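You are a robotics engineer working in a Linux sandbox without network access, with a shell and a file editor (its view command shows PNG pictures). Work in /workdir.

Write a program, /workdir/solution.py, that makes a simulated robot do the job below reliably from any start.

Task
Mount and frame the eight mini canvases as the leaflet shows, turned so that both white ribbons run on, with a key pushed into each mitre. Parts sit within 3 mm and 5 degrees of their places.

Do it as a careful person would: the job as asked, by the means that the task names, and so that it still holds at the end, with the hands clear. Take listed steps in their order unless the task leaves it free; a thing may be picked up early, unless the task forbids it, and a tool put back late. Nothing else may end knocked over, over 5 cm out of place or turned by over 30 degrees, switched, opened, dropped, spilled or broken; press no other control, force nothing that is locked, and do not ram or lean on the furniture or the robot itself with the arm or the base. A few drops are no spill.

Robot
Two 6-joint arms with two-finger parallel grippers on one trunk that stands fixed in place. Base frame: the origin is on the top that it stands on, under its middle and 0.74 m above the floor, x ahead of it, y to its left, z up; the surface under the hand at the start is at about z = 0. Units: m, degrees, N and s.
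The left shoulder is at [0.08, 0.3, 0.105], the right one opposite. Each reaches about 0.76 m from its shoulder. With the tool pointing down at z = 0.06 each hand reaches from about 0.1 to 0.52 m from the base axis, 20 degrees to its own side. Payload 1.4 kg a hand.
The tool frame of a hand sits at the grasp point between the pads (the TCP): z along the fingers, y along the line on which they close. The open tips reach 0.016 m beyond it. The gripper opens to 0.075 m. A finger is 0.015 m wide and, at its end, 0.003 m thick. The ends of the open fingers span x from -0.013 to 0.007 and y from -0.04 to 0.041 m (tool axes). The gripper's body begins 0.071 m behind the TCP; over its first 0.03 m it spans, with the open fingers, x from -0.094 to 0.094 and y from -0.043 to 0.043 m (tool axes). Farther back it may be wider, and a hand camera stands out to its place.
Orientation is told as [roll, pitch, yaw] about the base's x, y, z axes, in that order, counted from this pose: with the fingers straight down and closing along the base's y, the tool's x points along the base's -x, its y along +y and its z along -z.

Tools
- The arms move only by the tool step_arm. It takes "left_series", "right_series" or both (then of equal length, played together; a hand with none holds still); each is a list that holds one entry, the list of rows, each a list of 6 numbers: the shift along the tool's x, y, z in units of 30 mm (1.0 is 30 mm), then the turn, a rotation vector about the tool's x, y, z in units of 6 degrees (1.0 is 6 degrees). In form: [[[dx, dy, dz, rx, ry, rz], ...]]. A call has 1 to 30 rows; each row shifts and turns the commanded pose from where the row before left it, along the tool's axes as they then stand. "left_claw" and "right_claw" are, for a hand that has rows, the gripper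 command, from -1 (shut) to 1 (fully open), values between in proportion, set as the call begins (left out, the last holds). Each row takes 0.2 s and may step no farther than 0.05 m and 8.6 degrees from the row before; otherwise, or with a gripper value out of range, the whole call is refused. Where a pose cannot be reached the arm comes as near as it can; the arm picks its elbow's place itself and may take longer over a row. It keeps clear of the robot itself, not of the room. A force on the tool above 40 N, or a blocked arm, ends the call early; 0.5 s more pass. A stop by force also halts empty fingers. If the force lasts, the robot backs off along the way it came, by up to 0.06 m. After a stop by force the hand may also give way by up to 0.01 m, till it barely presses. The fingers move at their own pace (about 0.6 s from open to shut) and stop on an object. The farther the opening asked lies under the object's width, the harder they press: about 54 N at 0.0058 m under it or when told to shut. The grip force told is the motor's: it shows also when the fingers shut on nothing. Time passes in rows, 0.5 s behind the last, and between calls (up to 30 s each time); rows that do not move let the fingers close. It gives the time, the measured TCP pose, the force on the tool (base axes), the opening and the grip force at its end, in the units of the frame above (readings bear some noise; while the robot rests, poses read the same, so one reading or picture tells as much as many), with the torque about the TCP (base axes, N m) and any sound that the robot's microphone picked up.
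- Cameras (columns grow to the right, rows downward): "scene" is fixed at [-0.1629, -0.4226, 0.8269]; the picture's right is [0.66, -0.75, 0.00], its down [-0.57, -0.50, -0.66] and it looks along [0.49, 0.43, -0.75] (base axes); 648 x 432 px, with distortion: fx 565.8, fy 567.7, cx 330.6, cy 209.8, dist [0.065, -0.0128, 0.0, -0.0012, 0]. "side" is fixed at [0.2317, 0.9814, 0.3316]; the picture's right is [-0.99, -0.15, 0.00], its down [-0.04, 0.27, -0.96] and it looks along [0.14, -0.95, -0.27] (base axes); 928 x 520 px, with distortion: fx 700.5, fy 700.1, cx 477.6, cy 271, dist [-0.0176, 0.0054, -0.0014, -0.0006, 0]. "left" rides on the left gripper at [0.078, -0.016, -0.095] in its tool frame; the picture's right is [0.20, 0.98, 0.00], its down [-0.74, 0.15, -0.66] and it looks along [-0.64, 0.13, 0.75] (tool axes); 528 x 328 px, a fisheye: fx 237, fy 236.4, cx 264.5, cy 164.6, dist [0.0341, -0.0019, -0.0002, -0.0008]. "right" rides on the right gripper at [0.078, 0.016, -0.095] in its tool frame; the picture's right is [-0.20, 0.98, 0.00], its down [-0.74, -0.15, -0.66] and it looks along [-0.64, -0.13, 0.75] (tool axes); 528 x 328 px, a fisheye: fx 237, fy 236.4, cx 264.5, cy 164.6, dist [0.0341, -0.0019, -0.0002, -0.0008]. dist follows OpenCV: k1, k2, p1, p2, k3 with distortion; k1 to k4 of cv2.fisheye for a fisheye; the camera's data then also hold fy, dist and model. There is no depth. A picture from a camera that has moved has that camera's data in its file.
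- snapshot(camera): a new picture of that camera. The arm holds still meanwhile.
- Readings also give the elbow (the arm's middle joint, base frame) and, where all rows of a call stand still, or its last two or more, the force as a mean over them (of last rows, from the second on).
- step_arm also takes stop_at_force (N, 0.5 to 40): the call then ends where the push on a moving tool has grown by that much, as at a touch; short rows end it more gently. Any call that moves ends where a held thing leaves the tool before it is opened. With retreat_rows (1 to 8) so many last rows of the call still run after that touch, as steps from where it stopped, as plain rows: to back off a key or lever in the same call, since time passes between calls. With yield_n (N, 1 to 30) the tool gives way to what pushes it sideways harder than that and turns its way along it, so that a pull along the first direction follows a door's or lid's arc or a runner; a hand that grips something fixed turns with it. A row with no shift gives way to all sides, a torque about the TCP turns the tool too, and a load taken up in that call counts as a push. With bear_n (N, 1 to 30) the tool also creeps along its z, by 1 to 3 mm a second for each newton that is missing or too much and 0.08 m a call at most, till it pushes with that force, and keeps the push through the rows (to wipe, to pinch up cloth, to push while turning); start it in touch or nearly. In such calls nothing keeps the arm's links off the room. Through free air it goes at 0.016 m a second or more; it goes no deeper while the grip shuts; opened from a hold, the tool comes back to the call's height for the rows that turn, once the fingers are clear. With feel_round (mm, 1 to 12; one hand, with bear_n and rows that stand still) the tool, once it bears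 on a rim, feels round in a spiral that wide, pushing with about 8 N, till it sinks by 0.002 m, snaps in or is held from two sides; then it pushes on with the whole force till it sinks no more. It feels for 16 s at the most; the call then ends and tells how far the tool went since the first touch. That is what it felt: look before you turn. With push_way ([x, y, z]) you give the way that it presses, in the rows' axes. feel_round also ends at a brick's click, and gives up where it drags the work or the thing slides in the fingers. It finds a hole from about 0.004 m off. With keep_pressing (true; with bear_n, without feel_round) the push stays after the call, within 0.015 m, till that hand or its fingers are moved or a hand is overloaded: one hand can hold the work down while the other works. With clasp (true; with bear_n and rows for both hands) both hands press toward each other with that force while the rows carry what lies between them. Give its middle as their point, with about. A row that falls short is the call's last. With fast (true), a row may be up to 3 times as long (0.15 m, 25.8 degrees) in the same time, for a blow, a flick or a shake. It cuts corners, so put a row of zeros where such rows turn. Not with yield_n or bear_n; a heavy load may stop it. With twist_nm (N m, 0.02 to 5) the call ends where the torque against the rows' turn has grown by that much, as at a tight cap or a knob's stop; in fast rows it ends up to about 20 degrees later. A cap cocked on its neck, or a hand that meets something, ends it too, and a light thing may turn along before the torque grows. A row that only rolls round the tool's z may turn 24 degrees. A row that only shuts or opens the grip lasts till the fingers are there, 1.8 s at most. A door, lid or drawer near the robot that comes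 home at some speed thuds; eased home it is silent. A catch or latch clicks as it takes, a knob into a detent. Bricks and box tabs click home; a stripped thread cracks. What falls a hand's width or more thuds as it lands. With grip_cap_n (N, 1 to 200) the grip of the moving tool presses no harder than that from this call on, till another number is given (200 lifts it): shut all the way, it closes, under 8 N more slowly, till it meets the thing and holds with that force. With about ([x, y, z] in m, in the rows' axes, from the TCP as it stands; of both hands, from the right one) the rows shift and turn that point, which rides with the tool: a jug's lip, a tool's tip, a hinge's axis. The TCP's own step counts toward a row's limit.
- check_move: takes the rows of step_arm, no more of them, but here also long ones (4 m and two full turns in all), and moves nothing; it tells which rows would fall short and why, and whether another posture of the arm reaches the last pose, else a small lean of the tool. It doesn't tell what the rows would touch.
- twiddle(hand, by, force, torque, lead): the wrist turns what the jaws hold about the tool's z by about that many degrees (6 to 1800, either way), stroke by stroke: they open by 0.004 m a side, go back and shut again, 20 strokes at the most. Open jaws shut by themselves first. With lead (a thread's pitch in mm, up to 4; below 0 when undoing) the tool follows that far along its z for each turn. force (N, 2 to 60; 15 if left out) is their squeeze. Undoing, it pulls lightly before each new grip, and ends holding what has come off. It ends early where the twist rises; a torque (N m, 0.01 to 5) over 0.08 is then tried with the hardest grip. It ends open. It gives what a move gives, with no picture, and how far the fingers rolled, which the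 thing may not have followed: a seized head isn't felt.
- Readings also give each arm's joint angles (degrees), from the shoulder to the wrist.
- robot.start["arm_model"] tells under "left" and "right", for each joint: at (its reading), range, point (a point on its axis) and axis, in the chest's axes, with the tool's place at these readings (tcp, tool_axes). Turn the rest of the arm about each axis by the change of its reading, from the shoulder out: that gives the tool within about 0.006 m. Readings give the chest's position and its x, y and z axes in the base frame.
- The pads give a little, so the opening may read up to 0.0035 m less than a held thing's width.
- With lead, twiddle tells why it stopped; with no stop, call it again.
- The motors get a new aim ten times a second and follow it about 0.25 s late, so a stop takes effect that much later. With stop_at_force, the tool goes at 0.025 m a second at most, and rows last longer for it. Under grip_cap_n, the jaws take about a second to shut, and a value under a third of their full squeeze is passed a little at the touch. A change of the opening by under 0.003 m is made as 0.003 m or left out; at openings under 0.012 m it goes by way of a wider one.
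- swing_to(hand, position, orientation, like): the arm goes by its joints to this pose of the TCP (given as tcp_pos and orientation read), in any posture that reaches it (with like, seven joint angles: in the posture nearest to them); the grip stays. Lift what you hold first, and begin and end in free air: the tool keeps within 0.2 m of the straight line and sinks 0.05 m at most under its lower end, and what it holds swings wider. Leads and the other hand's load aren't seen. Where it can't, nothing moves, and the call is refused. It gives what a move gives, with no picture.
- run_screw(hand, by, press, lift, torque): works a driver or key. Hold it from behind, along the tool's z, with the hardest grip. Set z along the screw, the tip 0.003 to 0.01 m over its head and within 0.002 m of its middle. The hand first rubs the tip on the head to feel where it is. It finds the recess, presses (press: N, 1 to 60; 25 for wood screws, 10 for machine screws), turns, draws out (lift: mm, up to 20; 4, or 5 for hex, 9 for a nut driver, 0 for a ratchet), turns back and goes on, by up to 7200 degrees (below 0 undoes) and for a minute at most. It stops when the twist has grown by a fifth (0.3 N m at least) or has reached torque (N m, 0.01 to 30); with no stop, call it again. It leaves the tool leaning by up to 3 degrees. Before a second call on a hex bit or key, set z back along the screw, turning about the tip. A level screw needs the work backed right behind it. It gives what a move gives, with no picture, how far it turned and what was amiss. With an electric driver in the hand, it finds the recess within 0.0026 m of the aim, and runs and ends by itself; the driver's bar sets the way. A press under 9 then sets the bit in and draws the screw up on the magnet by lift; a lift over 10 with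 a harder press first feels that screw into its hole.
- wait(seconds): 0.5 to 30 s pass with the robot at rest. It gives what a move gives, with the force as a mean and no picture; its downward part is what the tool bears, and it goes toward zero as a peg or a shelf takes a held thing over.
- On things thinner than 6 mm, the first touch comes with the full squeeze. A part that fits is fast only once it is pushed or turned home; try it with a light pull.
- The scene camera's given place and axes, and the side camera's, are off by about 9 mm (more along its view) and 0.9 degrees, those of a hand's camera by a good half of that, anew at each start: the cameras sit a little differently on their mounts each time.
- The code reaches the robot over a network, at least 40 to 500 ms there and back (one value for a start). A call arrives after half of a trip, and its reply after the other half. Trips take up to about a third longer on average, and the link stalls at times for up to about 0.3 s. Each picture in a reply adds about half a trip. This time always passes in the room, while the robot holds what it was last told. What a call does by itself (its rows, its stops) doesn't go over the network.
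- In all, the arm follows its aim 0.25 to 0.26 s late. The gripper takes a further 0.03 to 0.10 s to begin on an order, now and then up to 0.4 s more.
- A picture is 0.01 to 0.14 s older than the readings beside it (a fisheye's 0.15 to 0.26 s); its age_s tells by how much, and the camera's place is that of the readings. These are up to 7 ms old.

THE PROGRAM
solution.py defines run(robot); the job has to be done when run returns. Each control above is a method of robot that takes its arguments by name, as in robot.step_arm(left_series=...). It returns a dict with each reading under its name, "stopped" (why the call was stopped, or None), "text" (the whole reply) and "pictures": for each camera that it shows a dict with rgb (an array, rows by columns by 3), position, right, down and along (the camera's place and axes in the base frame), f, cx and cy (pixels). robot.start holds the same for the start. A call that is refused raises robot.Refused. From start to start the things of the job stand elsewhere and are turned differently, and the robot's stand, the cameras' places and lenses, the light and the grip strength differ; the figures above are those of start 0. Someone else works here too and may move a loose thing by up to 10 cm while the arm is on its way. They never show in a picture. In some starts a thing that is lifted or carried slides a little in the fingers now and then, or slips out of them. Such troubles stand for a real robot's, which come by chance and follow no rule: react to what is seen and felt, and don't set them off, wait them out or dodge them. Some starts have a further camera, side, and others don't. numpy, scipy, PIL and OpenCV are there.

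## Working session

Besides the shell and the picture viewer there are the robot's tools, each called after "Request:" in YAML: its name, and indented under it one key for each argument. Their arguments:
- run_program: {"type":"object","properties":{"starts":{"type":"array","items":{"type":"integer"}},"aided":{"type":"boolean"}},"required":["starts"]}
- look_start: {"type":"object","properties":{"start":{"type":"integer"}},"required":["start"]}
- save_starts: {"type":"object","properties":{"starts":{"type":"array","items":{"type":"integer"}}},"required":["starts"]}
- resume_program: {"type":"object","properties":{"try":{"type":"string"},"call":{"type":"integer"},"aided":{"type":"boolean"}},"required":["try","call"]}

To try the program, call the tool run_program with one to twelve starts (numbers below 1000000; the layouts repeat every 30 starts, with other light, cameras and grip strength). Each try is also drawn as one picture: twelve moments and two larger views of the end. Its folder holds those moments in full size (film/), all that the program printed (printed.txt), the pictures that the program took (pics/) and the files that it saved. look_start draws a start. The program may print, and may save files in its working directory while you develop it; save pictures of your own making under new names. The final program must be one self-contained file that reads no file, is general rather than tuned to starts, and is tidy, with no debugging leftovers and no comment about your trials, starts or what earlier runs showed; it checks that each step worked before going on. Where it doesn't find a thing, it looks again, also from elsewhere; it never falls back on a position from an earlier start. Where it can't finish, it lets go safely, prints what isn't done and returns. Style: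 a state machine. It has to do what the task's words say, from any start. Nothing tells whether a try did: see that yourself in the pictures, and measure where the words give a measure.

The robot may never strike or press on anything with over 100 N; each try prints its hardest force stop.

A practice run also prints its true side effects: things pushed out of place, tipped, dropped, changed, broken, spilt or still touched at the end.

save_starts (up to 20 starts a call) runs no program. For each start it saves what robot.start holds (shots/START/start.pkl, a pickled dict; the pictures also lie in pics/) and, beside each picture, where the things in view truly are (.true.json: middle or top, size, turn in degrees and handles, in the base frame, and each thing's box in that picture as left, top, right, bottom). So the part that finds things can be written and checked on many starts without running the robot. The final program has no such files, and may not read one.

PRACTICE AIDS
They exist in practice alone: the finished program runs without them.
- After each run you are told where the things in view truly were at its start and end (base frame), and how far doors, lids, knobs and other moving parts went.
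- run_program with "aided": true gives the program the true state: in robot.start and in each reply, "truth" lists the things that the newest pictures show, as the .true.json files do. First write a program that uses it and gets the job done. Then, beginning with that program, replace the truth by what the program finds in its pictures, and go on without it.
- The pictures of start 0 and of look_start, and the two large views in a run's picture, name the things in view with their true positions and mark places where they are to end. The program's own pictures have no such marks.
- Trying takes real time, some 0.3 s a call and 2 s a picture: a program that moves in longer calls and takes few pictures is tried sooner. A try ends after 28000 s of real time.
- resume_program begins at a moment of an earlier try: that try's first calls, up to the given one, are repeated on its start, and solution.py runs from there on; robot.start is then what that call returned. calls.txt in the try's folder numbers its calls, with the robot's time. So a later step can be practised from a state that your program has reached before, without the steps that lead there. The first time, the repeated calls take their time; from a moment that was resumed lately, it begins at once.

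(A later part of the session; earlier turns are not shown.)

```bash
cd /workdir && cat src/c_vision* src/d_shapes*
```

```text
# --------------------------------------------------------------------------------------
# Pictures, and fitting solid models to their edges
# --------------------------------------------------------------------------------------

MATERIALS = {  # rough colours of upward and of upright faces
    "table": ((125, 130, 130), (125, 130, 130)),
    "finger": ((42, 42, 40), (42, 42, 40)),
    "board": ((58, 58, 56), (25, 25, 25)),
    "pale": ((222, 195, 140), (145, 118, 75)),
    "dowel": ((95, 70, 55), (45, 30, 22)),
    "bar": ((185, 140, 80), (105, 75, 38)),
    "hole": ((70, 48, 22), (70, 48, 22)),
    "shade": ((35, 25, 14), (35, 25, 14)),
    "key": ((85, 65, 55), (40, 31, 27)),
    "purple": ((105, 55, 160), (62, 30, 98)),
    "blue": ((40, 90, 195), (20, 48, 115)),
    "teal": ((30, 135, 145), (14, 78, 85)),
    "green": ((65, 155, 60), (36, 90, 32)),
    "pink": ((215, 110, 165), (135, 65, 100)),
    "red": ((185, 42, 42), (110, 22, 24)),
    "orange": ((225, 120, 45), (135, 68, 22)),
    "yellow": ((215, 195, 28), (130, 115, 14)),
}
GLARE = 0.8  # how far blur carries the bright side over an edge (pixels at full contrast)
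CHROMA = 1.0  # the extra weight of hue over brightness when edges are compared


class Picture:
    """One picture with its lens. `pose` is where the camera is taken to be."""

    def __init__(self, data):
        self.rgb = np.asarray(data["rgb"], np.float32)
        axes = np.array([data["right"], data["down"], data["along"]], float).T
        self.pose = pose(data["position"], orthonormal(axes))
        self.focal = np.array([data["f"], data.get("fy", data["f"])], float)
        self.centre = np.array([data["cx"], data["cy"]], float)
        self.dist = np.array(data.get("dist", np.zeros(5)), float)
        self.fisheye = data.get("model") == "fisheye"
        self.size = np.array(self.rgb.shape[1::-1])
        self.slopes = {}

    def project(self, points):
        """Pixels of points in the camera's axes."""
        x, y, z, k = points[..., 0], points[..., 1], points[..., 2], self.dist
        if self.fisheye:
            r = np.hypot(x, y) + 1e-12
            t = np.arctan2(r, z)
            s = np.minimum(t * t, 2.5)
            m = t * (1 + s * (k[0] + s * (k[1] + s * (k[2] + s * k[3])))) / r
            return np.stack([x * m, y * m], -1) * self.focal + self.centre
        z = np.maximum(z, 1e-6)
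        x, y = np.clip(x / z, -1.8, 1.8), np.clip(y / z, -1.8, 1.8)
        s = x * x + y * y
        m = 1 + np.minimum(s, 2) * (k[0] + np.minimum(s, 2) * (k[1] + s * k[4]))
        u = x * m + 2 * k[2] * x * y + k[3] * (s + 2 * x * x)
        v = y * m + 2 * k[3] * x * y + k[2] * (s + 2 * y * y)
        return np.stack([u, v], -1) * self.focal + self.centre

    def rays(self, pixels):
        """Unit rays, in the camera's axes, through pixels."""
        n, k = (np.asarray(pixels, float) - self.centre) / self.focal, self.dist
        if self.fisheye:
            t = r = np.linalg.norm(n, axis=-1, keepdims=True) + 1e-12
            for _ in range(4):
                s = np.minimum(t * t, 2.5)
                t = r / (1 + s * (k[0] + s * (k[1] + s * (k[2] + s * k[3]))))
            return np.concatenate([n * np.sin(t) / r, np.cos(t)], -1)
        rays = np.concatenate([n, np.ones_like(n[..., :1])], -1)
        for _ in range(6):
            rays[..., :2] -= (self.project(rays) - self.centre) / self.focal - n
        return unit(rays)

    def pixels(self, points):
        """Pixels of points in the base frame."""
        return self.project(apply(inv(self.pose), points))

    def inside(self, pixels, margin=3):
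        ok = ((pixels >= margin) & (pixels <= self.size - 1 - margin)).all(-1)
        if self.fisheye:
            ok &= np.linalg.norm(pixels - self.centre, axis=-1) < self.size[0] / 2 - 6 - margin
        return ok

    def sample(self, pixels, image=None):
        """Colours at an array (rows, columns, 2) of pixels."""
        pixels = pixels.astype(np.float32)
        return cv2.remap(self.rgb if image is None else image, pixels[..., 0], pixels[..., 1],
                         cv2.INTER_LINEAR, borderMode=cv2.BORDER_REPLICATE)

    def lookup(self, pixels, image):
        """The image's values at the nearest pixels; those outside it take its border's."""
        columns, rows = (np.clip(pixels[..., i] + 0.5, 0, self.size[i] - 1).astype(int) for i in (0, 1))
        return image[rows, columns]

    def lattice(self, step):
        """The middles of squares of step by step pixels."""
        return np.stack(np.meshgrid(*(np.arange(0, n, step) + (step - 1) / 2 for n in self.size)), -1)

    def slope(self, blur):
        """The colours' gradients along columns and rows."""
        if blur not in self.slopes:
            soft = cv2.GaussianBlur(self.rgb, (0, 0), blur)
            self.slopes[blur] = [cv2.Sobel(soft, -1, a, 1 - a, ksize=1) * (1.25 * blur) for a in (1, 0)]
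        return self.slopes[blur]


class Convex:
    """A convex solid of one material."""

    def __init__(self, corners, material):
        corners = np.array(corners, float)
        self.corners, self.material = corners, material
        planes = np.unique(ConvexHull(corners).equations.round(7), axis=0)
        self.normals, self.offsets = planes[:, :3], planes[:, 3]
        self.middle = (corners.min(0) + corners.max(0)) / 2
        self.radius = np.linalg.norm(corners - self.middle, axis=1).max()
        self.top, self.side = np.array(MATERIALS[material], np.float32)

    def hit(self, origin, rays):
        """Which rays meet the solid, how far away, and the normals there."""
        rate = rays @ self.normals.T
        depth = -(self.normals @ origin + self.offsets) / np.where(rate == 0, 1e-12, rate)
        entering = np.where(rate < 0, depth, -np.inf)
        enter, leave = entering.max(1), np.where(rate < 0, np.inf, depth).min(1)
        met = (enter < leave) & (enter > 0)
        return met, enter[met], self.normals[entering[met].argmax(1)]


class Shape:
    """Convex solids, and points with directions along the edges that pictures can show.

    `landmarks` are those of the points without which a match would be ambiguous.
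    """

    def __init__(self):
        self.solids = []
        self.bounds = np.zeros((0, 4))
        self.points = np.zeros((0, 3))
        self.tangents = np.zeros((0, 3))
        self.landmarks = []

    def solid(self, corners, material):
        solid = Convex(corners, material)
        self.solids.append(solid)
        self.bounds = np.vstack([self.bounds, np.r_[solid.middle, solid.radius]])

    def edge(self, a, b, spacing):
        a, b = np.array(a, float), np.array(b, float)
        n = max(1, int(round(np.linalg.norm(b - a) / spacing)))
        self.points = np.vstack([self.points, a + np.outer((np.arange(n) + 1) / (n + 1), b - a)])
        self.tangents = np.vstack([self.tangents, np.tile(unit(b - a), (n, 1))])

    def ring(self, outline, z, spacing):
        for a, b in zip(outline, np.roll(outline, -1, 0)):
            self.edge((*a, z), (*b, z), spacing)

    def uprights(self, outline, bottom, top, spacing):
        for corner in outline:
            self.edge((*corner, bottom), (*corner, top), spacing)

    def prism(self, outline, bottom, top, material, spacing=None):
        """An upright convex prism; with a spacing, its edges are looked for."""
        self.solid([(*c, z) for c in outline for z in (bottom, top)], material)
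        if spacing:
            self.ring(outline, bottom, spacing)
            self.ring(outline, top, spacing)
            self.uprights(outline, bottom, top, spacing)

    def moved(self, T):
        shape = Shape()
        for solid in self.solids:
            shape.solid(apply(T, solid.corners), solid.material)
        shape.points, shape.tangents = apply(T, self.points), self.tangents @ T[:3, :3].T
        shape.landmarks = self.landmarks
        return shape


@functools.cache
def skin(shape, count, margin=0.0):
    """The corners of a shape's hull, and points spread over it, each with its normal times its area."""
    corners = np.vstack([solid.corners for solid in shape.solids])
    corners = corners[ConvexHull(corners).vertices]
    corners = corners + margin * np.sign(corners - (corners.min(0) + corners.max(0)) / 2)
    hull = ConvexHull(corners)
    faces = corners[hull.simplices]
    areas = np.linalg.norm(np.cross(faces[:, 1] - faces[:, 0], faces[:, 2] - faces[:, 0]), axis=1) / 2
    chosen = np.searchsorted(np.cumsum(areas), (np.arange(count) + 0.5) / count * areas.sum())
    u, v = (np.outer(np.arange(count), (0.7548777, 0.5698403)) % 1).T
    shares = np.stack([1 - np.sqrt(u), np.sqrt(u) * (1 - v), np.sqrt(u) * v], 1)
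    return corners, np.einsum("nk,nkc->nc", shares, faces[chosen]), hull.equations[chosen, :3] * areas.sum() / count


def rectangle(half_x, half_y, x=0.0, y=0.0):
    return np.array([(1, 1), (-1, 1), (-1, -1), (1, -1)]) * (half_x, half_y) + (x, y)


def circle(radius, x=0.0, y=0.0, corners=12):
    a = np.arange(corners) * 2 * np.pi / corners
    return np.stack([x + radius * np.cos(a), y + radius * np.sin(a)], 1)


def look_along(camera, rays, things):
    """Casts rays (camera's axes) at (shape, pose) things. Gives depths and expected colours."""
    depth = np.full(len(rays), np.inf)
    colours = np.tile(np.array(MATERIALS["table"][0], np.float32), (len(rays), 1))
    if not len(rays):
        return depth, colours
    rays = rays @ camera[:3, :3].T
    axis = unit(rays.mean(0))
    cone = np.arccos(np.clip((rays @ axis).min(), -1, 1))
    for shape, T in things:
        middles = apply(T, shape.bounds[:, :3]) - camera[:3, 3]
        ratio = shape.bounds[:, 3] / np.linalg.norm(middles, axis=1)
        spans, middles = np.where(ratio < 1, np.arcsin(np.minimum(ratio, 1)), np.pi), unit(middles)
        origin = (camera[:3, 3] - T[:3, 3]) @ T[:3, :3]
        for i in np.flatnonzero(np.arccos(np.clip(middles @ axis, -1, 1)) < cone + spans):
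            index, solid = np.flatnonzero(rays @ middles[i] > np.cos(spans[i])), shape.solids[i]
            if len(index):
                met, far, normals = solid.hit(origin, rays[index] @ T[:3, :3])
                nearer = far < depth[index[met]]
                index, up = index[met][nearer], np.clip(normals[nearer] @ T[2, :3], 0, 1)[:, None] ** 2
                depth[index] = far[nearer]
                colours[index] = up * solid.top + (1 - up) * solid.side
    return depth, colours


PROFILE = np.arange(-3.25, 3.3, 0.5)


class Outline:
    """The edges of a shape that should show in a picture, each with its step in colour."""

    def __init__(self, picture, shape, T, others):
        seen = inv(picture.pose) @ T
        points, tangents = apply(seen, shape.points), shape.tangents @ seen[:3, :3].T
        pixels = picture.project(points)
        along = picture.project(points + 1e-4 * tangents) - pixels
        things = [(shape, T)] + list(others)
        distance = np.linalg.norm(points, axis=1)
        length = np.linalg.norm(along, axis=1) / 1e-4 * distance
        keep = np.flatnonzero(picture.inside(pixels) & (length > 0.25 * picture.focal[0]) & (points[:, 2] > 0))
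        depth, _ = look_along(picture.pose, unit(points[keep]), things)
        keep = keep[depth > distance[keep] - 0.6 * MM]
        normals = unit(along[keep])[:, ::-1] * (1, -1)
        across = pixels[keep, None] + PROFILE[:, None] * normals[:, None]
        _, colours = look_along(picture.pose, picture.rays(across.reshape(-1, 2)), things)
        colours = colours.reshape(len(keep), len(PROFILE), 3)
        middle = len(PROFILE) // 2
        step = colours[:, middle] - colours[:, middle - 1]
        hue = unit(step + CHROMA * (step - step.mean(1, keepdims=True)))
        steps = np.einsum("npc,nc->np", np.diff(colours, axis=1), hue)
        fine = np.linspace(-2, 2, 41)
        blurred = steps @ np.exp(-0.5 * ((PROFILE[1:, None] - 0.25 - fine) / 1.15) ** 2)
        bias = fine[blurred.argmax(1)]
        good = (np.linalg.norm(step, axis=1) > 12) & (abs(bias) < 1.5) & (blurred.max(1) > 10)
        self.picture, self.index = picture, keep[good]
        self.points, self.landmarks = shape.points[self.index], np.isin(self.index, shape.landmarks)
        self.normals, self.hue, self.bias = normals[good], hue[good], bias[good]
        self.strength = blurred.max(1)[good]
        self.noise = 0.35 + 0.6 * abs(self.bias) + 6 / self.strength

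    def place(self, T):
        """The edges' pixels with the shape at T, and their rates (6, edges, 2) under small motions."""
        seen = inv(self.picture.pose) @ T
        moved = apply(seen, self.points) + 1e-5 * np.vstack([np.zeros(3), seen[:3, :3].T])[:, None]
        pixels = self.picture.project(moved)
        rates = (pixels[1:] - pixels[0]) / 1e-5
        turns = np.cross(self.points.T[:, :, None], rates, axis=0)
        return pixels[0], np.concatenate([rates, turns])

    def scores(self, pixels, blur):
        """How well the picture shows each edge at (trials, edges, 2) pixels, from about 0 to 1."""
        dx, dy = (self.picture.sample(pixels, g) for g in self.picture.slope(blur))
        weights = (self.hue / (0.6 * self.strength + 5)[:, None]).astype(np.float32)
        step = np.einsum("tnc,nc->tn", dx, weights * self.normals[:, :1].astype(np.float32))
        step += np.einsum("tnc,nc->tn", dy, weights * self.normals[:, 1:].astype(np.float32))
        return np.clip(step, -0.3, 1)

    def search(self, pixels, reach):
        """The offset of the best edge near each pixel, and whether there is one."""
        offsets = np.arange(-reach - 2, reach + 2.1, 0.5)
        across = pixels[:, None] + offsets[:, None] * self.normals[:, None]
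        aside = self.normals[:, None, ::-1] * (1, -1)
        colours = sum(self.picture.sample(across + s * aside) for s in (-1, 0, 1)) / 3
        values = np.einsum("npc,nc->np", colours, self.hue)
        rise = (values[:, 3:] + values[:, 2:-1] - values[:, 1:-2] - values[:, :-3]) * 1.3
        places = offsets[2:-3] + 0.25
        left, mid, right = rise[:, :-2], rise[:, 1:-1], rise[:, 2:]
        worth = np.minimum(mid / self.strength[:, None], 0.8)
        worth *= np.exp(-0.5 * ((places - self.bias[:, None]) / reach) ** 2)
        worth[(mid < left) | (mid < right)] = -1
        rows, best = np.arange(len(pixels)), worth.argmax(1)
        left, mid, right = left[rows, best], mid[rows, best], right[rows, best]
        fraction = np.clip((left - right) / np.minimum(left - 2 * mid + right, -1e-6), -1, 1)
        found = (worth[rows, best] > 0) & (mid > np.maximum(5, 0.2 * self.strength))
        before, after = (np.einsum("nc,nc->n", colours[rows, best + i], abs(self.hue)) + 1 for i in (0, 5))
        contrast = abs(after - before) / (after + before) * self.hue.sum(1) / abs(self.hue).sum(1)
        return places[best] + 0.25 * fraction - self.bias + GLARE * contrast, found


class Fit:
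    """Brings shapes onto a picture's edges.

    `bodies` are (shape, guessed pose) pairs and `covariance` is that of their small motions,
    each in its own axes. `others` only hide things. `motion` is the result, `shares` tell
    how much of each outline was found and `counts` how many edge points that is.
    """

    def __init__(self, picture, bodies, covariance, others=()):
        self.picture, self.bodies, self.others = picture, bodies, list(others)
        self.covariance = covariance
        self.motion = np.zeros(6 * len(bodies))
        self.information = np.zeros_like(covariance)
        self.shares, self.counts = np.zeros(len(bodies)), np.zeros(len(bodies), int)
        self.errors = {}
        self.trace()
        if self.outlines:
            self.seek()
            for reaches in ((4, 2.5), (1.5, 1.5)):
                self.trace()
                for reach in reaches:
                    self.refine(reach)

    def pose(self, i=0):
        return self.bodies[i][1] @ from_vector(self.motion[6 * i:6 * i + 6])

    def trace(self):
        placed = [(shape, self.pose(i)) for i, (shape, _) in enumerate(self.bodies)]
        outlines = {i: Outline(self.picture, *body, placed[:i] + placed[i + 1:] + self.others)
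                    for i, body in enumerate(placed)}
        self.outlines = {i: outline for i, outline in outlines.items() if len(outline.points) >= 5}

    def seek(self):
        """Where the guess may be many pixels off, tries random motions, from coarse to fine."""
        placed = {i: outline.place(self.pose(i)) for i, outline in self.outlines.items()}
        values, axes = np.linalg.eigh(self.covariance)
        root = axes * np.sqrt(np.maximum(values, 0))
        rates = {i: np.einsum("kj,knc->jnc", root[6 * i:6 * i + 6], placed[i][1]) for i in placed}
        width = np.sqrt(np.median(np.concatenate([(r ** 2).sum((0, 2)) for r in rates.values()])))
        total = sum(len(outline.points) for outline in self.outlines.values())
        chance, best, scale = np.random.default_rng(0), np.zeros((1, len(root))), 1.2
        while width * scale > 1.6:
            blur = min((1.5, 2.5, 4, 6), key=lambda b: abs(b - 0.4 * width * scale))
            n = int(np.clip(60 * width * scale, 200, 1200))
            trials = best[chance.integers(len(best), size=n)] + scale * chance.normal(size=(n, len(root)))
            trials[:len(best)] = best
            scores = sum(outline.scores(placed[i][0] + np.tensordot(trials, rates[i], 1), blur).sum(1)
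                         for i, outline in self.outlines.items()) / total
            best, scale = trials[np.argsort(-scores)[:5]], 0.42 * scale
        self.motion = root @ best[0]

    def refine(self, reach):
        edges = {}
        for i, outline in self.outlines.items():
            pixels, rates = outline.place(self.pose(i))
            offsets, found = outline.search(pixels, reach)
            slopes = np.einsum("knc,nc->nk", rates, outline.normals)
            edges[i] = offsets + slopes @ self.motion[6 * i:6 * i + 6], slopes, found
        for scale in (reach, reach / 1.5, reach / 2):
            self.information, pull = np.zeros_like(self.covariance), np.zeros_like(self.motion)
            for i, (targets, slopes, found) in edges.items():
                block = slice(6 * i, 6 * i + 6)
                misses = targets - slopes @ self.motion[block]
                weights = 0.5 * found / self.outlines[i].noise ** 2 / (1 + (misses / (0.7 * scale)) ** 2) ** 2
                self.information[block, block] = slopes.T @ (slopes * weights[:, None])
                pull[block] = slopes.T @ (weights * targets)
            identity = np.eye(len(pull))
            self.motion = np.linalg.solve(self.covariance @ self.information + identity, self.covariance @ pull)
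        self.shares[:], self.counts[:] = 0, 0
        for i, (targets, slopes, found) in edges.items():
            self.errors[i] = np.where(found, targets - slopes @ self.motion[6 * i:6 * i + 6], 9.0)
            matched, landmarks = abs(self.errors[i]) < 1.0, self.outlines[i].landmarks
            self.counts[i] = matched.sum()
            self.shares[i] = min(matched.mean(), 1.4 * matched[landmarks].mean() if landmarks.sum() > 5 else 1)


# --------------------------------------------------------------------------------------
# The kit and the hand as solid models. A part's origin is the middle of its underside
# --------------------------------------------------------------------------------------

BOARD_HALF, BOARD_TOP = (0.095, 0.160), 0.014
JIG_HALF, JIG_TOP, CLEAT_TOP, CLEAT_WIDTH = (0.1063, 0.1712), 0.0053, 0.0126, 0.0098
PLINTH_HALF, PLINTH_TOP, BLOCK_HALF, BLOCK_TOP = 0.021, 0.0223, 0.0161, 0.0293
DOWEL_RADIUS, DOWEL_TOP = 0.004, 0.031
BLOCKS = list(itertools.product((0.0325, -0.0325), (0.0975, 0.0325, -0.0325, -0.0975)))
DOWELS = [(a * x, b * y) for x, y in ((0.0825, 0.090), (0.035, 0.1475)) for a in (1, -1) for b in (1, -1)]
FRAME_HALF = (0.0825, 0.1475)  # to the bars' middle lines
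BAR_MITRE = {"long bar": 0.147, "short bar": 0.082}  # from a bar's middle to that of a mitre
BAR_HALF_WIDTH, BAR_HEIGHT, MITRE_GAP, HOLE_RADIUS = 0.01292, 0.01985, 0.00013, 0.00456
BAR_HALF_LENGTH = {"long bar": 0.160, "short bar": 0.095}
BAR_HOLE = {"long bar": 0.090, "short bar": 0.035}
SLOT_INSET = 0.00405  # from the middle of a mitre toward the frame's inside
SLOT_HALF, SLOT_WAIST, SLOT_FLOOR = (0.0122, 0.0070), 0.0037, 0.010
CANVAS_HALF, CANVAS_HEIGHT, CANVAS_SEAT = 0.0248, 0.0154, 0.022
KEY_HALF, KEY_WAIST, KEY_HEIGHT = (0.01187, 0.0064), 0.0035, 0.0178

# The leaflet leans back behind the board (board's axes). Where it stands along that plane has to be seen.
LEAFLET_PLANE, LEAFLET_HALF, LEAFLET_LENGTH = shift(0.227) @ turn(1, 30 * DEG), 0.21, 0.306
LEAFLET_PLACES = np.arange(-0.15, 0.1, 0.004)

# The leaflet's picture, seen from the robot: the far row, then the near one, from left to right.
# With each colour, how far its ribbon runs off the canvas's x axis at one edge, the middle and the other edge (mm).
RIBBONS = {"purple": (-17, -6, 8), "blue": (15, 15, 11), "teal": (2, -12, -16), "green": (-15, -7, 7),
           "pink": (-15, -10, 3), "red": (13, 14, 13), "orange": (4, -10, -15), "yellow": (-14, -4, 10)}
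COLOURS = list(RIBBONS)

# Cross-sections of a finger: height, front edge, back edge, inner face, outer face (tool axes).
FINGER = np.array([(16, 7, -4.4, 0.2, 2.76), (6.2, 6.9, -13.5, 0.06, 4.57), (-11, 7, -28.8, 0.94, 7.56),
                   (-43, 7, -58, 2.96, 20.9), (-64, 7, -62, 3.5, 24)]) * MM
FINGER_TIP = 0.016
FULL_OPENING = 0.075


def seats(kind, colour=None):
    """The places, in the board's axes, that such a part may take."""
    if kind == "canvas":
        return [flat(*BLOCKS[COLOURS.index(colour)], -90 * DEG, CANVAS_SEAT)]
    if kind == "long bar":
        return [flat(a * FRAME_HALF[0], 0, -a * 90 * DEG, BOARD_TOP) for a in (1, -1)]
    if kind == "short bar":
        return [flat(0, b * FRAME_HALF[1], (1 - b) * 90 * DEG, BOARD_TOP) for b in (1, -1)]
    x, y = np.add(FRAME_HALF, (BAR_MITRE["short bar"], BAR_MITRE["long bar"])) / 2 - SLOT_INSET * np.sqrt(0.5)
    return [flat(a * x, b * y, -a * b * 45 * DEG + flip, BOARD_TOP + SLOT_FLOOR)
            for a in (1, -1) for b in (1, -1) for flip in (0, np.pi)]


@functools.cache
def board_shape():
    shape = Shape()
    shape.prism(rectangle(*BOARD_HALF), JIG_TOP, BOARD_TOP, "board")
    shape.ring(rectangle(*BOARD_HALF), BOARD_TOP, 8 * MM)
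    for x, y in BLOCKS:
        shape.prism(rectangle(PLINTH_HALF, PLINTH_HALF, x, y), BOARD_TOP, PLINTH_TOP, "board", 14 * MM)
        shape.prism(rectangle(BLOCK_HALF, BLOCK_HALF, x, y), PLINTH_TOP, BLOCK_TOP, "pale", 8 * MM)
    for x, y in DOWELS:
        shape.prism(circle(DOWEL_RADIUS, x, y), BOARD_TOP, DOWEL_TOP - MM, "dowel")
        shape.ring(circle(DOWEL_RADIUS, x, y), BOARD_TOP, 5 * MM)
        shape.uprights(circle(DOWEL_RADIUS, x, y), BOARD_TOP, DOWEL_TOP - MM, 5 * MM)
    shape.prism(rectangle(*JIG_HALF), 0, JIG_TOP, "pale", 30 * MM)
    half = CLEAT_WIDTH / 2
    for a in (1, -1):
        for cleat in (rectangle(half, 0.120, a * (JIG_HALF[0] - half)),
                      rectangle(0.060, half, 0, a * (JIG_HALF[1] - half))):
            shape.prism(cleat, JIG_TOP, CLEAT_TOP, "pale")
            shape.ring(cleat, CLEAT_TOP, 25 * MM)
    return shape


@functools.cache
def bar_shape(kind):
    """A mitred bar along x, with its outer edge at +y, two holes and half a slot in each mitre."""
    shape, width = Shape(), BAR_HALF_WIDTH
    along, inward = unit(np.array([1.0, 1.0])), unit(np.array([-1.0, 1.0]))
    middle = np.array([BAR_MITRE[kind], 0])
    face, slot = middle + MITRE_GAP * inward, middle - SLOT_INSET * along
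    neck, back = slot + MITRE_GAP * inward, slot + SLOT_HALF[0] * inward
    end = np.array([(face[0] - face[1] - width, -width), neck - SLOT_WAIST * along, back - SLOT_HALF[1] * along,
                    back + SLOT_HALF[1] * along, neck + SLOT_WAIST * along, (face[0] - face[1] + width, width)])
    plain = end[2, 0]
    shape.prism(rectangle(plain, width), 0, BAR_HEIGHT, "bar")
    for sign in (1, -1):
        for piece in ([(plain, -width), *end[:3]], [end[2], end[3], (end[3, 0], width), (plain, width)],
                      [*end[3:], (end[3, 0], width)]):
            shape.prism(np.array(piece) * (sign, 1), 0, BAR_HEIGHT, "bar")
        shape.prism(end[1:5] * (sign, 1), 0, SLOT_FLOOR, "bar")
        corners = end * (sign, 1)
        for a, b in itertools.pairwise(corners):
            shape.edge((*a, BAR_HEIGHT), (*b, BAR_HEIGHT), 2 * MM)
        shape.edge((*corners[0], 0), (*corners[-1], 0), 4 * MM)
        shape.uprights(corners[[0, -1]], 0, BAR_HEIGHT, 4 * MM)
        hole = circle(HOLE_RADIUS, sign * BAR_HOLE[kind])
        shape.prism(hole, -0.01 * MM, BAR_HEIGHT + 0.01 * MM, "hole")
        for z in (0, BAR_HEIGHT):
            shape.ring(hole, z, 5 * MM)
    for (x, y), z in itertools.product(end[[0, -1]], (0, BAR_HEIGHT)):
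        shape.edge((-x, y, z), (x, y, z), 6 * MM)
    shape.landmarks = np.flatnonzero(np.hypot(abs(shape.points[:, 0]) - BAR_HOLE[kind], shape.points[:, 1]) < 0.006)
    return shape


@functools.cache
def canvas_shape(colour):
    shape = Shape()
    shape.prism(rectangle(CANVAS_HALF, CANVAS_HALF), 0, CANVAS_HEIGHT, colour, 4 * MM)
    return shape


@functools.cache
def key_shape():
    shape, (x, y) = Shape(), KEY_HALF
    outline = np.array([(x, y), (0, KEY_WAIST), (-x, y), (-x, -y), (0, -KEY_WAIST), (x, -y)])
    shape.prism(outline[[0, 1, 4, 5]], 0, KEY_HEIGHT, "key")
    shape.prism(outline[1:5], 0, KEY_HEIGHT, "key")
    shape.ring(outline, 0, 2.5 * MM)
    shape.ring(outline, KEY_HEIGHT, 2.5 * MM)
    shape.uprights(outline, 0, KEY_HEIGHT, 3 * MM)
    return shape


@functools.cache
def part_model(kind, colour, roll):
    """A part that has rolled about its length by so many quarter turns.

    Gives its shape, its size (half length, half width, height), and where its upright axes have gone.
    """
    if kind == "canvas":
        shape, (x, y, height) = canvas_shape(colour), (CANVAS_HALF, CANVAS_HALF, CANVAS_HEIGHT)
    elif kind == "key":
        shape, (x, y, height) = key_shape(), (*KEY_HALF, KEY_HEIGHT)
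    else:
        shape, (x, y, height) = bar_shape(kind), (BAR_HALF_LENGTH[kind], BAR_HALF_WIDTH, BAR_HEIGHT)
    size = (x, height / 2, 2 * y) if roll % 2 else (x, y, height)
    axes = shift(z=size[2] / 2) @ turn(0, roll * np.pi / 2) @ shift(z=-height / 2)
    return shape.moved(axes), size, axes


@functools.cache
def shade_shape():
    """The floor of a slot, as it looks under a key."""
    shape = Shape()
    shape.prism(rectangle(0.016, 0.012), 0, 0.2 * MM, "shade")
    return shape


@functools.cache
def hand_shape(opening):
    shape = Shape()
    for sign in (1, -1):
        levels = np.array([[(front, inner, z), (front, outer, z), (back, outer, z), (back, inner, z)]
                           for z, front, back, inner, outer in FINGER])
        levels = (levels + (0, opening / 2, 0)) * (1, sign, 1)
        for lower, upper in itertools.pairwise(levels):
            shape.solid(np.vstack([lower, upper]), "finger")
        for level, corner in itertools.product(range(3), (0, 1, 3)):
            shape.edge(levels[level, corner], levels[level + 1, corner], 3 * MM if level else 2 * MM)
        shape.edge(levels[0, 0], levels[0, 1], 0.7 * MM)
    shape.solid(list(itertools.product((-0.094, 0.009), (-0.065, 0.065), (-0.058, -0.075))), "finger")
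    return shape
```

```bash
cd /workdir && cat dev/snap.py dev/shots.py dev/replay.py; cat src/f_belief*; ls runs/027_start183/pics | head -8
```

```text
"""snap.py rundir... : replays a run with its own program; stores the whole scene before each picture is used (rundir/snaps.pkl)"""
from replay import *
import io,contextlib
def snaps(d):
    g=program(d+'/solution.py'); R=Replay(d); out={}; old=g['Scene'].snapshot; J=[]
    oi=g['Job'].__init__
    def init(s,r): oi(s,r); J.append(s)
    g['Job'].__init__=init
    def snap(self,arm):
        import inspect
        r=old(self,arm); st=[f.function for f in inspect.stack(0)[1:6] if f.function not in('f','<module>','run','_main')]
        A=lambda a:{k:np.copy(v) if isinstance(v,np.ndarray) else v for k,v in vars(a).items() if k not in('robot','belief','load')}
        j=J[0]
        out[R.i]=dict(stack=st,arm=arm.name,arms=[A(a) for a in self.arms],cov=self.belief.covariance.astype(np.float64).copy(),board=self.board.pose,leaf=self.leaflet_places,
            parts=[(p.pose,p.seat,p.holder and p.holder.name) for p in self.parts],rolls=[getattr(p,'roll',0) for p in self.parts],part=j.part and self.parts.index(j.part),grip=j.carry and j.carry.grip,seat=j.carry and j.carry.seat,misses=j.misses)
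        return r
    g['Scene'].snapshot=snap
    with contextlib.redirect_stdout(io.StringIO()):
        try: g['run'](R)
        except Done: pass
    pickle.dump(out,open(d+'/snaps.pkl','wb')); return out
class Moments:
    def __init__(s,g,tag):
        s.g=g; s.d=rundir(tag); s.L=records(s.d); s.S=pickle.load(open(s.d+'/snaps.pkl','rb'))
        class R: start=dec(s.L[0][2])
        if len(R.start['pictures'])<2: R.start=program(s.d+'/solution.py')['_START']
        s.R=R
    def at(s,c):
        g=s.g; st=s.S[c]; sc=g['Scene'](s.R); sc.belief.covariance=st['cov'].copy(); sc.board.pose=st['board']; sc.leaflet_places=st['leaf']
        arms={a.name:a for a in sc.arms}
        for a,v in zip(sc.arms,st['arms']): vars(a).update({k:np.copy(x) if isinstance(x,np.ndarray) else x for k,x in v.items()})
        for p,(T,seat,h) in zip(sc.parts,st['parts']):
            p.pose,p.seat,p.holder=T,seat,arms.get(h)
            if h: arms[h].load=p
        for p,r in zip(sc.parts,st.get('rolls',[])): p.lay(r)
        arm=arms[st['arm']]; pic=g['Picture'](list(dec(s.L[c][2])['pictures'].values())[0]); pic.pose=arm.camera()
        return sc,arm,pic,None if st['part'] is None else sc.parts[st['part']],st
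if __name__=='__main__':
    for t in sys.argv[1:]: print(t,len(snaps(rundir(t))))
"""shots.py rundir ncols scale x0,y0,x1,y1 call..."""
from replay import *
from vis import *
L=records(rundir(sys.argv[1])); crop=[int(v) for v in sys.argv[4].split(',')]; ims=[]
for c in map(int,sys.argv[5:]):
    while L[c][0]!='snapshot': c+=1
    p=list(dec(L[c][2])['pictures'].values())[0]
    ims.append(draw(p['rgb'],[],float(sys.argv[3]),crop,text=str(c)))
tile(ims,int(sys.argv[2]),'/workdir/v/a.png')
import pickle,cv2,numpy as np,sys,glob
sys.path.insert(0,'/workdir/dev')
def records(d):
    f=open(d+'/rec.pkl','rb'); L=[]
    while True:
        try: L.append(pickle.load(f))
        except EOFError: return L
def dec(r):
    if isinstance(r,dict) and r.get('pictures'):
        r=dict(r,pictures={k:dict(p,rgb=cv2.imdecode(np.frombuffer(p['rgb'],np.uint8),1)) for k,p in r['pictures'].items()})
    return r
class Done(BaseException): pass
class Replay:
    replay=True
    class Refused(Exception): pass
    def __init__(s,d,stop=None):
        s.L=records(d); s.start=dec(s.L[0][2]); s.i=0; s.stop=stop
    def __getattr__(s,name):
        def call(**kw):
            s.i+=1
            if s.i>=len(s.L) or (s.stop and s.i>s.stop): raise Done
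            n,k,r=s.L[s.i]
            if n!=name: print('DIVERGED at',s.i,n,name); raise Done
            if isinstance(r,str): raise s.Refused(r)
            return dec(r)
        return call
def program(f):
    g={'__name__':'m'}; exec(compile(open(f).read(),f,'exec'),g); return g
def rundir(tag): return sorted(glob.glob(f'/workdir/runs/{tag}'))[-1]
# --------------------------------------------------------------------------------------
# What is known of the arms, the cameras and the things, in one Kalman filter
# --------------------------------------------------------------------------------------

class Belief:
    """The joint covariance of all members. A member has a `block` and can `correct` itself."""

    def __init__(self):
        self.covariance = np.zeros((0, 0))
        self.members = []

    def add(self, member, covariance):
        member.block = slice(len(self.covariance), len(self.covariance) + len(covariance))
        self.covariance = block_diag(self.covariance, covariance)
        self.members.append(member)

    def fade(self, block, kept, covariance):
        """Keeps that share of what is known of a block; the rest goes back to a prior."""
        self.covariance[block] *= kept
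        self.covariance[:, block] *= kept
        self.covariance[block, block] += (1 - kept ** 2) * covariance

    def loosen(self, member, covariance):
        self.covariance[member.block, member.block] += covariance

    def jolt(self, bodies, covariance):
        """The bodies may have moved as one, about the first of them."""
        rates = np.zeros((len(self.covariance), 6))
        for body in bodies:
            rates[body.block] = carry_over(inv(body.pose) @ bodies[0].pose)
        self.covariance += rates @ covariance @ rates.T

    def derive(self, member, rates):
        """The member's error becomes `rates` times the errors of all."""
        change = np.eye(len(self.covariance))
        change[member.block] = rates
        self.covariance = change @ self.covariance @ change.T

    def update(self, rates, fit, firm=True):
        """Takes in a fit of motions that are `rates` times the errors of all."""
        gain = np.linalg.solve(fit.covariance, rates @ self.covariance).T
        change = gain @ fit.motion
        for member in self.members:
            member.correct(change[member.block])
        if firm:
            left = np.linalg.solve(fit.covariance @ fit.information + np.eye(len(rates)), fit.covariance)
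            self.covariance -= gain @ (fit.covariance - left) @ gain.T
            self.covariance = (self.covariance + self.covariance.T) / 2


class Body:
    """A thing or a fixed camera. Its `pose` is in the base frame, or in the tool's while it is held."""

    def __init__(self, belief, shape=None):
        self.belief, self.shape = belief, shape
        self.pose = self.holder = None
        belief.add(self, np.zeros((6, 6)))

    def correct(self, change):
        if self.pose is not None:
            self.pose = self.pose @ from_vector(change)

    def place(self):
        return self.holder.tool() @ self.pose if self.holder else self.pose

    def assume(self, T, covariance, anchor=None):
        """Forgets what was known: the body is at T, give or take, relative to an arm or body, if one is given."""
        self.pose, self.holder = T, None
        self.belief.derive(self, motion_rates(anchor, T) if anchor else 0)
        self.belief.loosen(self, covariance)


def motion_rates(member, T):
    """How a frame T that rides on an arm's tool or on a body moves with the errors of all."""
    rates = np.zeros((6, len(member.belief.covariance)))
    if isinstance(member, Arm):
        rates[:, member.block] = carry_over(inv(T) @ member.tool()) @ member.sensitivity()
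        return rates
    rates[:, member.block] = carry_over(inv(T) @ member.place())
    return rates + motion_rates(member.holder, T) if member.holder else rates


000_left.json
000_left.png
000_right.json
000_right.png
000_scene.json
000_scene.png
000_side.json
000_side.png
```

```bash
cd /workdir && cat src/e_arm* src/i_hands*
```

```text
# --------------------------------------------------------------------------------------
# An arm: where its tool truly is, and how to drive its soft, sticky joints
# --------------------------------------------------------------------------------------

BACKLASH = np.array([0.17, 0.07, 0.04, 0.07, 0.14, 0.08]) * DEG
FLEX = np.array([0, 0.06, 0, 0.35, 0.8, 0]) * DEG  # beyond the encoders, per N m
DRIFT = spread(0.45, 0.11)  # what the calibration leaves over; it changes with the posture
NUDGE_YIELD = np.array([0.8, 1.0, 1.0, 0.8, 0.65, 0.9])  # how much of a push beyond the friction is followed
READING_NOISE = spread(0.08, 0.06)
ROW_SHIFT, ROW_TURN = 0.048, 8.3 * DEG
PAD_GIVE = 0.0006  # by how much the opening reads under the width of what is held
ARRIVAL = 0.025  # how far from its goal a move through free air may end


class Interrupted(Exception):
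    """A move was stopped or refused."""


class NoWay(Interrupted):
    """No clear way to a place was found; nothing has moved."""


class Arm:
    """`q` are the joints as read, `command` those that the motors were last told.

    The true tool pose follows from the readings by the calibration `state`: joint offsets,
    then small motions of the arm's foot, of the tool, and a drift that fades as the arm moves.
    """

    def __init__(self, robot, name, belief):
        self.robot, self.name, self.belief = robot, name, belief
        self.side = 1 if name == "left" else -1
        self.state = np.zeros(24)
        self.state[[8, 10, 12, 14, 16]] = -1.8 * MM, -1.0 * DEG, -1.1 * MM, -1.3 * MM, -0.2 * DEG
        self.slack = np.zeros(6)
        self.trailing, self.breakaway = np.ones((2, 6)), np.ones((2, 6))
        self.read(robot.start)
        self.command = self.q
        self.load = None
        self.nominal_mount = inv(forward(self.q, self.side)) @ Picture(robot.start["pictures"][name]).pose
        self.mount = self.nominal_mount
        prior = block_diag(np.diag((np.array([0.5, 0.4, 0.4, 3, 1.6, 2.6]) * DEG) ** 2),
                           spread((5, 5, 2.5), (0.2, 0.35, 0.01)), spread(0.4, 0.15), DRIFT)
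        tie = np.eye(24)
        tie[6:9, :6] = -jacobian(self.q, self.side)[:3]
        belief.add(self, tie @ prior @ tie.T)

    def read(self, reply):
        rotation = Rotation.from_euler("xyz", reply[self.name + "_orientation"], degrees=True).as_matrix()
        told = np.delete(reply[self.name + "_joint angles"], 2) * DEG
        T = forward(told, self.side)
        gap = np.r_[reply[self.name + "_tcp_pos"] - T[:3, 3], to_vector(pose(rotation=rotation) @ DOWN @ inv(T))[3:]]
        rates = jacobian(told, self.side)
        self.q = told + rates.T @ np.linalg.solve(rates @ rates.T + READING_NOISE / (0.04 * DEG) ** 2, gap)
        self.opening, self.squeeze = reply[self.name + "_grip_width"], reply[self.name + "_gripper_force"]
        self.force = np.array(reply[self.name + "_ft_force"])

    def finger_gap(self):
        return max(self.opening, 0) + PAD_GIVE * (self.load is not None)

    def has_dropped(self):
        return self.load is not None and self.opening < 0.004

    # Calibration

    def correct(self, change):
        self.state += change

    def foot(self):
        return pose(shoulder(self.side)) @ from_vector(self.state[6:12]) @ pose(-shoulder(self.side))

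    def bend(self, q):
        return self.state[:6] + self.slack + FLEX * weight_torques(q, self.side)

    def tool(self, q=None):
        """The true tool pose at these readings (the present ones if none are given)."""
        q = self.q if q is None else q
        return self.foot() @ forward(q + self.bend(q), self.side) @ from_vector(self.state[12:18] + self.state[18:])

    def joints(self, T):
        """The readings at which the tool is truly at T (..., 4, 4)."""
        q = backward(inv(self.foot()) @ T @ inv(from_vector(self.state[12:18] + self.state[18:])), self.side)
        return q - self.bend(q - self.state[:6])

    def camera(self, q=None):
        return self.tool(q) @ self.mount

    def sensitivity(self):
        """How the tool moves, in its own axes, with each number of the calibration."""
        T = self.tool()
        to_tool = block_diag(T[:3, :3].T, T[:3, :3].T)
        return np.hstack([to_tool @ jacobian(self.q + self.state[:6], self.side),
                          carry_over(inv(T) @ pose(shoulder(self.side))), np.eye(6), np.eye(6)])

    # Driving

    def friction(self, q):
        """How far each joint trails its command."""
        band = np.tile(np.array([0.42, 0.35, 1.15, 1.3, 1.05, 0.88]) * DEG, np.shape(q)[:-1] + (1,))
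        band[..., 1] += 0.14 * DEG * abs(weight_torques(q, self.side)[..., 1])
        return band

    def send(self, commands, opening=None, **options):
        """Plays joint commands, one a row; steps that are too long take several rows."""
        rows, before = [], self.q
        for start, end in itertools.pairwise([self.command, *commands]):
            step = to_vector(inv(forward(start, self.side)) @ forward(end, self.side))
            n = int(max(np.linalg.norm(step[:3]) / ROW_SHIFT, np.linalg.norm(step[3:]) / ROW_TURN)) + 1
            for a, b in itertools.pairwise(np.linspace(start, end, n + 1)):
                step = to_vector(inv(forward(a, self.side)) @ forward(b, self.side))
                rows.append(np.r_[step[:3] / 0.03, step[3:] / (6 * DEG)].tolist())
        if opening is not None:
            options[self.name + "_claw"] = float(min(2 * opening / FULL_OPENING - 1, 1))
        for first in range(0, len(rows), 30):
            try:
                reply = self.robot.step_arm(**{self.name + "_series": [rows[first:first + 30]]}, **options)
            except self.robot.Refused as refusal:
                self.resume()
                raise Interrupted(str(refusal)) from refusal
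            self.read(reply)
            if reply["stopped"] or "out of reach" in reply["text"] or self.has_dropped():
                self.moved(before)
                self.resume()
                raise Interrupted(reply["stopped"] or "the arm fell short or lost its load")
        self.command = commands[-1]
        self.moved(before)

    def moved(self, before):
        travel, drift = self.q - before, slice(self.block.stop - 6, self.block.stop)
        slack, self.slack = self.slack, np.clip(self.slack - travel, -BACKLASH, BACKLASH)
        kept = 0.97 * np.exp(-np.linalg.norm(travel) / (40 * DEG))
        self.state[18:] *= kept
        self.belief.fade(drift, kept, DRIFT)
        play = self.sensitivity()[:, :6] * np.minimum(0.4 * abs(travel) + 0.2 * abs(self.slack - slack), 0.4 * BACKLASH)
        self.belief.covariance[drift, drift] += play @ play.T

    def follow(self, waypoints, pace=1.0, opening=None, free=True):
        """Goes through joint waypoints, each joint's command leading by its friction, and eases to a stop."""
        path = np.array([self.q, *waypoints])
        if np.isnan(path).any():
            raise NoWay
        tools = forward(path, self.side)
        shifts = np.linalg.norm(np.diff(tools[:, :3, 3], axis=0), axis=1) / 0.036
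        turns = abs(np.diff(path, axis=0) / (np.array([6, 5, 6, 6, 6, 7.4]) * DEG)).max(1)
        rows = np.r_[0, np.cumsum(np.maximum(shifts, turns) / pace + 1e-6)]
        times = np.linspace(0, 1, int(np.ceil(rows[-1] * 1.15)) + 2)[1:]
        ramp = min(0.5, 2.0 / len(times))
        progress = np.where(times < 1 - ramp, times, 1 - ramp / 2 - (1 - times) ** 2 / (2 * ramp)) / (1 - ramp / 2)
        path = np.stack([np.interp(progress * rows[-1], rows, joint) for joint in path.T], 1)
        lead, slack, leads = np.zeros(6), self.slack, []
        for step in np.diff(np.vstack([self.q, path]), axis=0):
            lead = np.clip(lead + step / (0.2 * DEG), -1, 1)
            slack = np.clip(slack - step, -BACKLASH, BACKLASH)
            leads.append(lead)
        band = self.friction(path)
        commands = path + leads * band * np.where(np.array(leads) > 0, *self.trailing)
        commands = np.clip(commands, JOINT_LOW + 0.3 * DEG, JOINT_HIGH - 0.3 * DEG)
        self.send([*commands, commands[-1]], opening)
        self.slack = slack
        if free and np.linalg.norm((forward(self.q, self.side) - tools[-1])[:3, 3]) > ARRIVAL:
            self.resume()
            raise Interrupted("something is in the way")
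        if free:
            for way, sign in enumerate((1, -1)):
                trailed = np.clip(sign * (self.command - self.q) / band[-1], 0.3, 1.8)
                self.trailing[way] += 0.25 * (lead * sign == 1) * (trailed - self.trailing[way])

    def nudge(self, change):
        """Moves joints by a fraction of their friction, with a short push; it learns how hard that has to be."""
        before, band, signs = self.q, self.friction(self.q), np.sign(change)
        push = signs * (band * np.where(change > 0, *self.breakaway) + abs(change) / NUDGE_YIELD)
        self.send([before, before + push, before + push, before])
        missing = signs * (change - (self.q - before)) / NUDGE_YIELD / band
        for way, sign in enumerate((1, -1)):
            self.breakaway[way] += (signs == sign) * np.clip(0.5 * missing, -0.08, 0.12)
        self.breakaway = np.clip(self.breakaway, 0.6, 1.7)

    def line(self, T, start=None):
        """Joint waypoints along the straight way to the true tool pose T."""
        start = self.tool() if start is None else start
        step = to_vector(inv(start) @ T)
        n = int(np.linalg.norm(step[:3]) / 0.008 + np.linalg.norm(step[3:]) / (5 * DEG)) + 1
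        return self.joints(np.array([start @ from_vector(step * (i + 1) / n) for i in range(n)]))

    def glide(self, T, pace=0.5, opening=None, free=True):
        self.follow(self.line(T), pace, opening, free)

    def set_fingers(self, opening):
        """Moves the fingers while the joints rest without strain."""
        self.send([self.q] * 3, opening)

    def shut(self, force):
        """Shuts the fingers and waits till they press, also where the part turns between them meanwhile."""
        for _ in range(4):
            with contextlib.suppress(Interrupted):
                self.send([self.q] * 3, 0, grip_cap_n=force)
            if self.squeeze > 6:
                break

    def resume(self):
        """Sets the motors' command, which is not told and which rows only add to, to where the arm is."""
        T, self.command = forward(self.q, self.side), self.q
        angles = Rotation.from_matrix((T @ DOWN)[:3, :3]).as_euler("xyz", degrees=True)
        with contextlib.suppress(self.robot.Refused):
            self.read(self.robot.swing_to(hand=self.name, position=T[:3, 3].tolist(), orientation=angles.tolist()))
            self.moved(self.command)
# --------------------------------------------------------------------------------------
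# Taking, carrying and letting go
# --------------------------------------------------------------------------------------

# How a part may sit, slide, yield to a push and creep between the pads (tool axes).
FRESH_GRIP = spread((0.7, 0.3, 0.5), (0.5, 0.8, 0.4))
SLIDE = spread((3, 0.1, 3), (0.3, 6, 0.3))
YIELD = spread((0.3, 0.1, 0.3), (0.2, 0.5, 0.2))
CREEP = spread(0.05, 0.05)


def travel(scene, arm, goal, opening=None):
    """Takes the arm through the air to the joint angles `goal`."""
    load = load_balls(arm.load, arm.load.pose) if arm.load else np.zeros((0, 4))
    path = None if np.isnan(goal).any() else Room(scene, arm).way(
        arm.q, goal, max(arm.finger_gap(), opening or 0), load)
    if path is None:
        raise NoWay
    arm.follow(path, 1.0, opening)


def park(scene, arm):
    if abs(arm.q - PARKED).max() > 8 * DEG:
        travel(scene, arm, PARKED)


def look(scene, arm, play=CREEP):
    """Takes a picture, corrects the belief with the things that it shows, and returns them."""
    picture = scene.snapshot(arm)
    if arm.load:
        scene.belief.loosen(arm.load, in_hand(arm.load.pose, play))
    if arm.load and not scene.shaded_slots(arm):  # a slot's rim is easily taken for the key's edge
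        scene.recheck(arm, picture, arm.load, in_hand(arm.load.pose, SLIDE))
    return scene.observe(arm, picture, scene.nearby(arm))


def attach(arm, part):
    """The pads centre the part and, unless the grip is skew, lay its faces against theirs."""
    held = inv(arm.tool()) @ part.place()
    square = is_square(part, inv(held))
    if square:
        axis, pinch = held[:3, abs(held[1, :3]).argmax()], apply(inv(held), PINCH)
        held[:3, :3] = Rotation.from_rotvec(np.cross(axis, (0, np.sign(axis[1]), 0))).as_matrix() @ held[:3, :3]
        held[:3, 3] = PINCH - held[:3, :3] @ pinch
    held[1, 3] -= apply(held, (0, 0, part.size[2] / 2))[1]
    part.assume(held, in_hand(held, FRESH_GRIP) + (0 if square else spread((1.5, 1.5, 0.5), (4, 4, 10))))
    part.holder, arm.load = arm, part


def in_hand(held, covariance):
    """A covariance, told about the pads in the tool's axes, in the axes of the held part."""
    lever = carry_over(inv(held) @ pose(PINCH))
    return lever @ covariance @ lever.T


def correct_distance(part, higher):
    """A touch has shown a held part to be higher than believed. Pictures leave only its distance that unsure."""
    sight = sight_line(part)
    rate = part.place()[2, :3] @ sight
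    part.correct(np.r_[sight * np.clip(higher, -0.0025, 0.0025) * rate / (rate ** 2 + 0.1), 0, 0, 0])


def detach(arm, covariance):
    part, arm.load = arm.load, None
    part.assume(part.place(), covariance, arm)


# --------------------------------------------------------------------------------------
# Aiming. The last millimetres are gone by the shoulder alone, while friction locks the
# other joints, so where the part will land is known before it touches
# --------------------------------------------------------------------------------------

LEVER = {"canvas": 0.025, "long bar": 0.09, "short bar": 0.035, "key": 0.012}  # of what has to fit
SMALLEST_NUDGE = np.array([0.10, np.inf, 0.3, 0.09, 0.04, 0.04]) * DEG


def landing(arm, target):
    """Where the held part comes down if only the shoulder moves.

    Gives its error in the axes of `target`, how each joint changes that, and the shoulder's turn.
    """
    T = arm.load.place()
    rates = block_diag(target[:3, :3].T, target[:3, :3].T) @ jacobian(arm.q + arm.state[:6], arm.side, T[:3, 3])
    error, arc = to_vector(inv(target) @ T), rates[:, 1] / rates[2, 1]
    return error - arc * error[2], rates - np.outer(arc, rates[2]), -error[2] / rates[2, 1]


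def miss(part, error):
    return np.linalg.norm(error[:2]) + 0.7 * LEVER[part.kind] * abs(error[5])


def best_nudge(part, error, rates):
    """The change of the joints that best takes an error away, without steps too small to be made."""
    weights = np.array([1, 1, 0, 0.012, 0.012, LEVER[part.kind]])
    A, b, options = rates * weights[:, None], -error * weights, []
    for used in itertools.product((False, True), (False,), *[(False, True)] * 4):
        used, change = np.array(used), np.zeros(6)
        if used.any():
            change[used] = np.linalg.solve(A[:, used].T @ A[:, used] + 1e-5 * np.eye(used.sum()), A[:, used].T @ b)
            scatter = ((SMALLEST_NUDGE[used] + 0.2 * abs(change[used])) * np.linalg.norm(A[:, used], axis=0)) ** 2
            options.append((((A @ change - b) ** 2).sum() + 0.5 * scatter.sum(), change))
    return min(options, key=lambda option: option[0])[1]


def above(arm, target, height):
    """The joints from which the shoulder alone brings the held part down by `height` to the target."""
    q = arm.joints(target @ inv(arm.load.pose))
    return q - np.eye(6)[1] * height / -jacobian(q, arm.side, target[:3, 3])[2, 1]


def dip(arm, turn_by):
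    """Lowers the tool with the shoulder alone."""
    q, band = arm.q, arm.friction(arm.q)[1] * arm.trailing[0, 1]
    arm.send([q + np.eye(6)[1] * angle for angle in (0, band, band + turn_by / 2, band + turn_by, band + turn_by)])
```

```bash
cd /workdir/dev && export OMP_NUM_THREADS=1 OPENBLAS_NUM_THREADS=1 && python shots.py 027_start183 2 1.2 0,0,528,328 5 9 11 14
```

```text
(no output)
```

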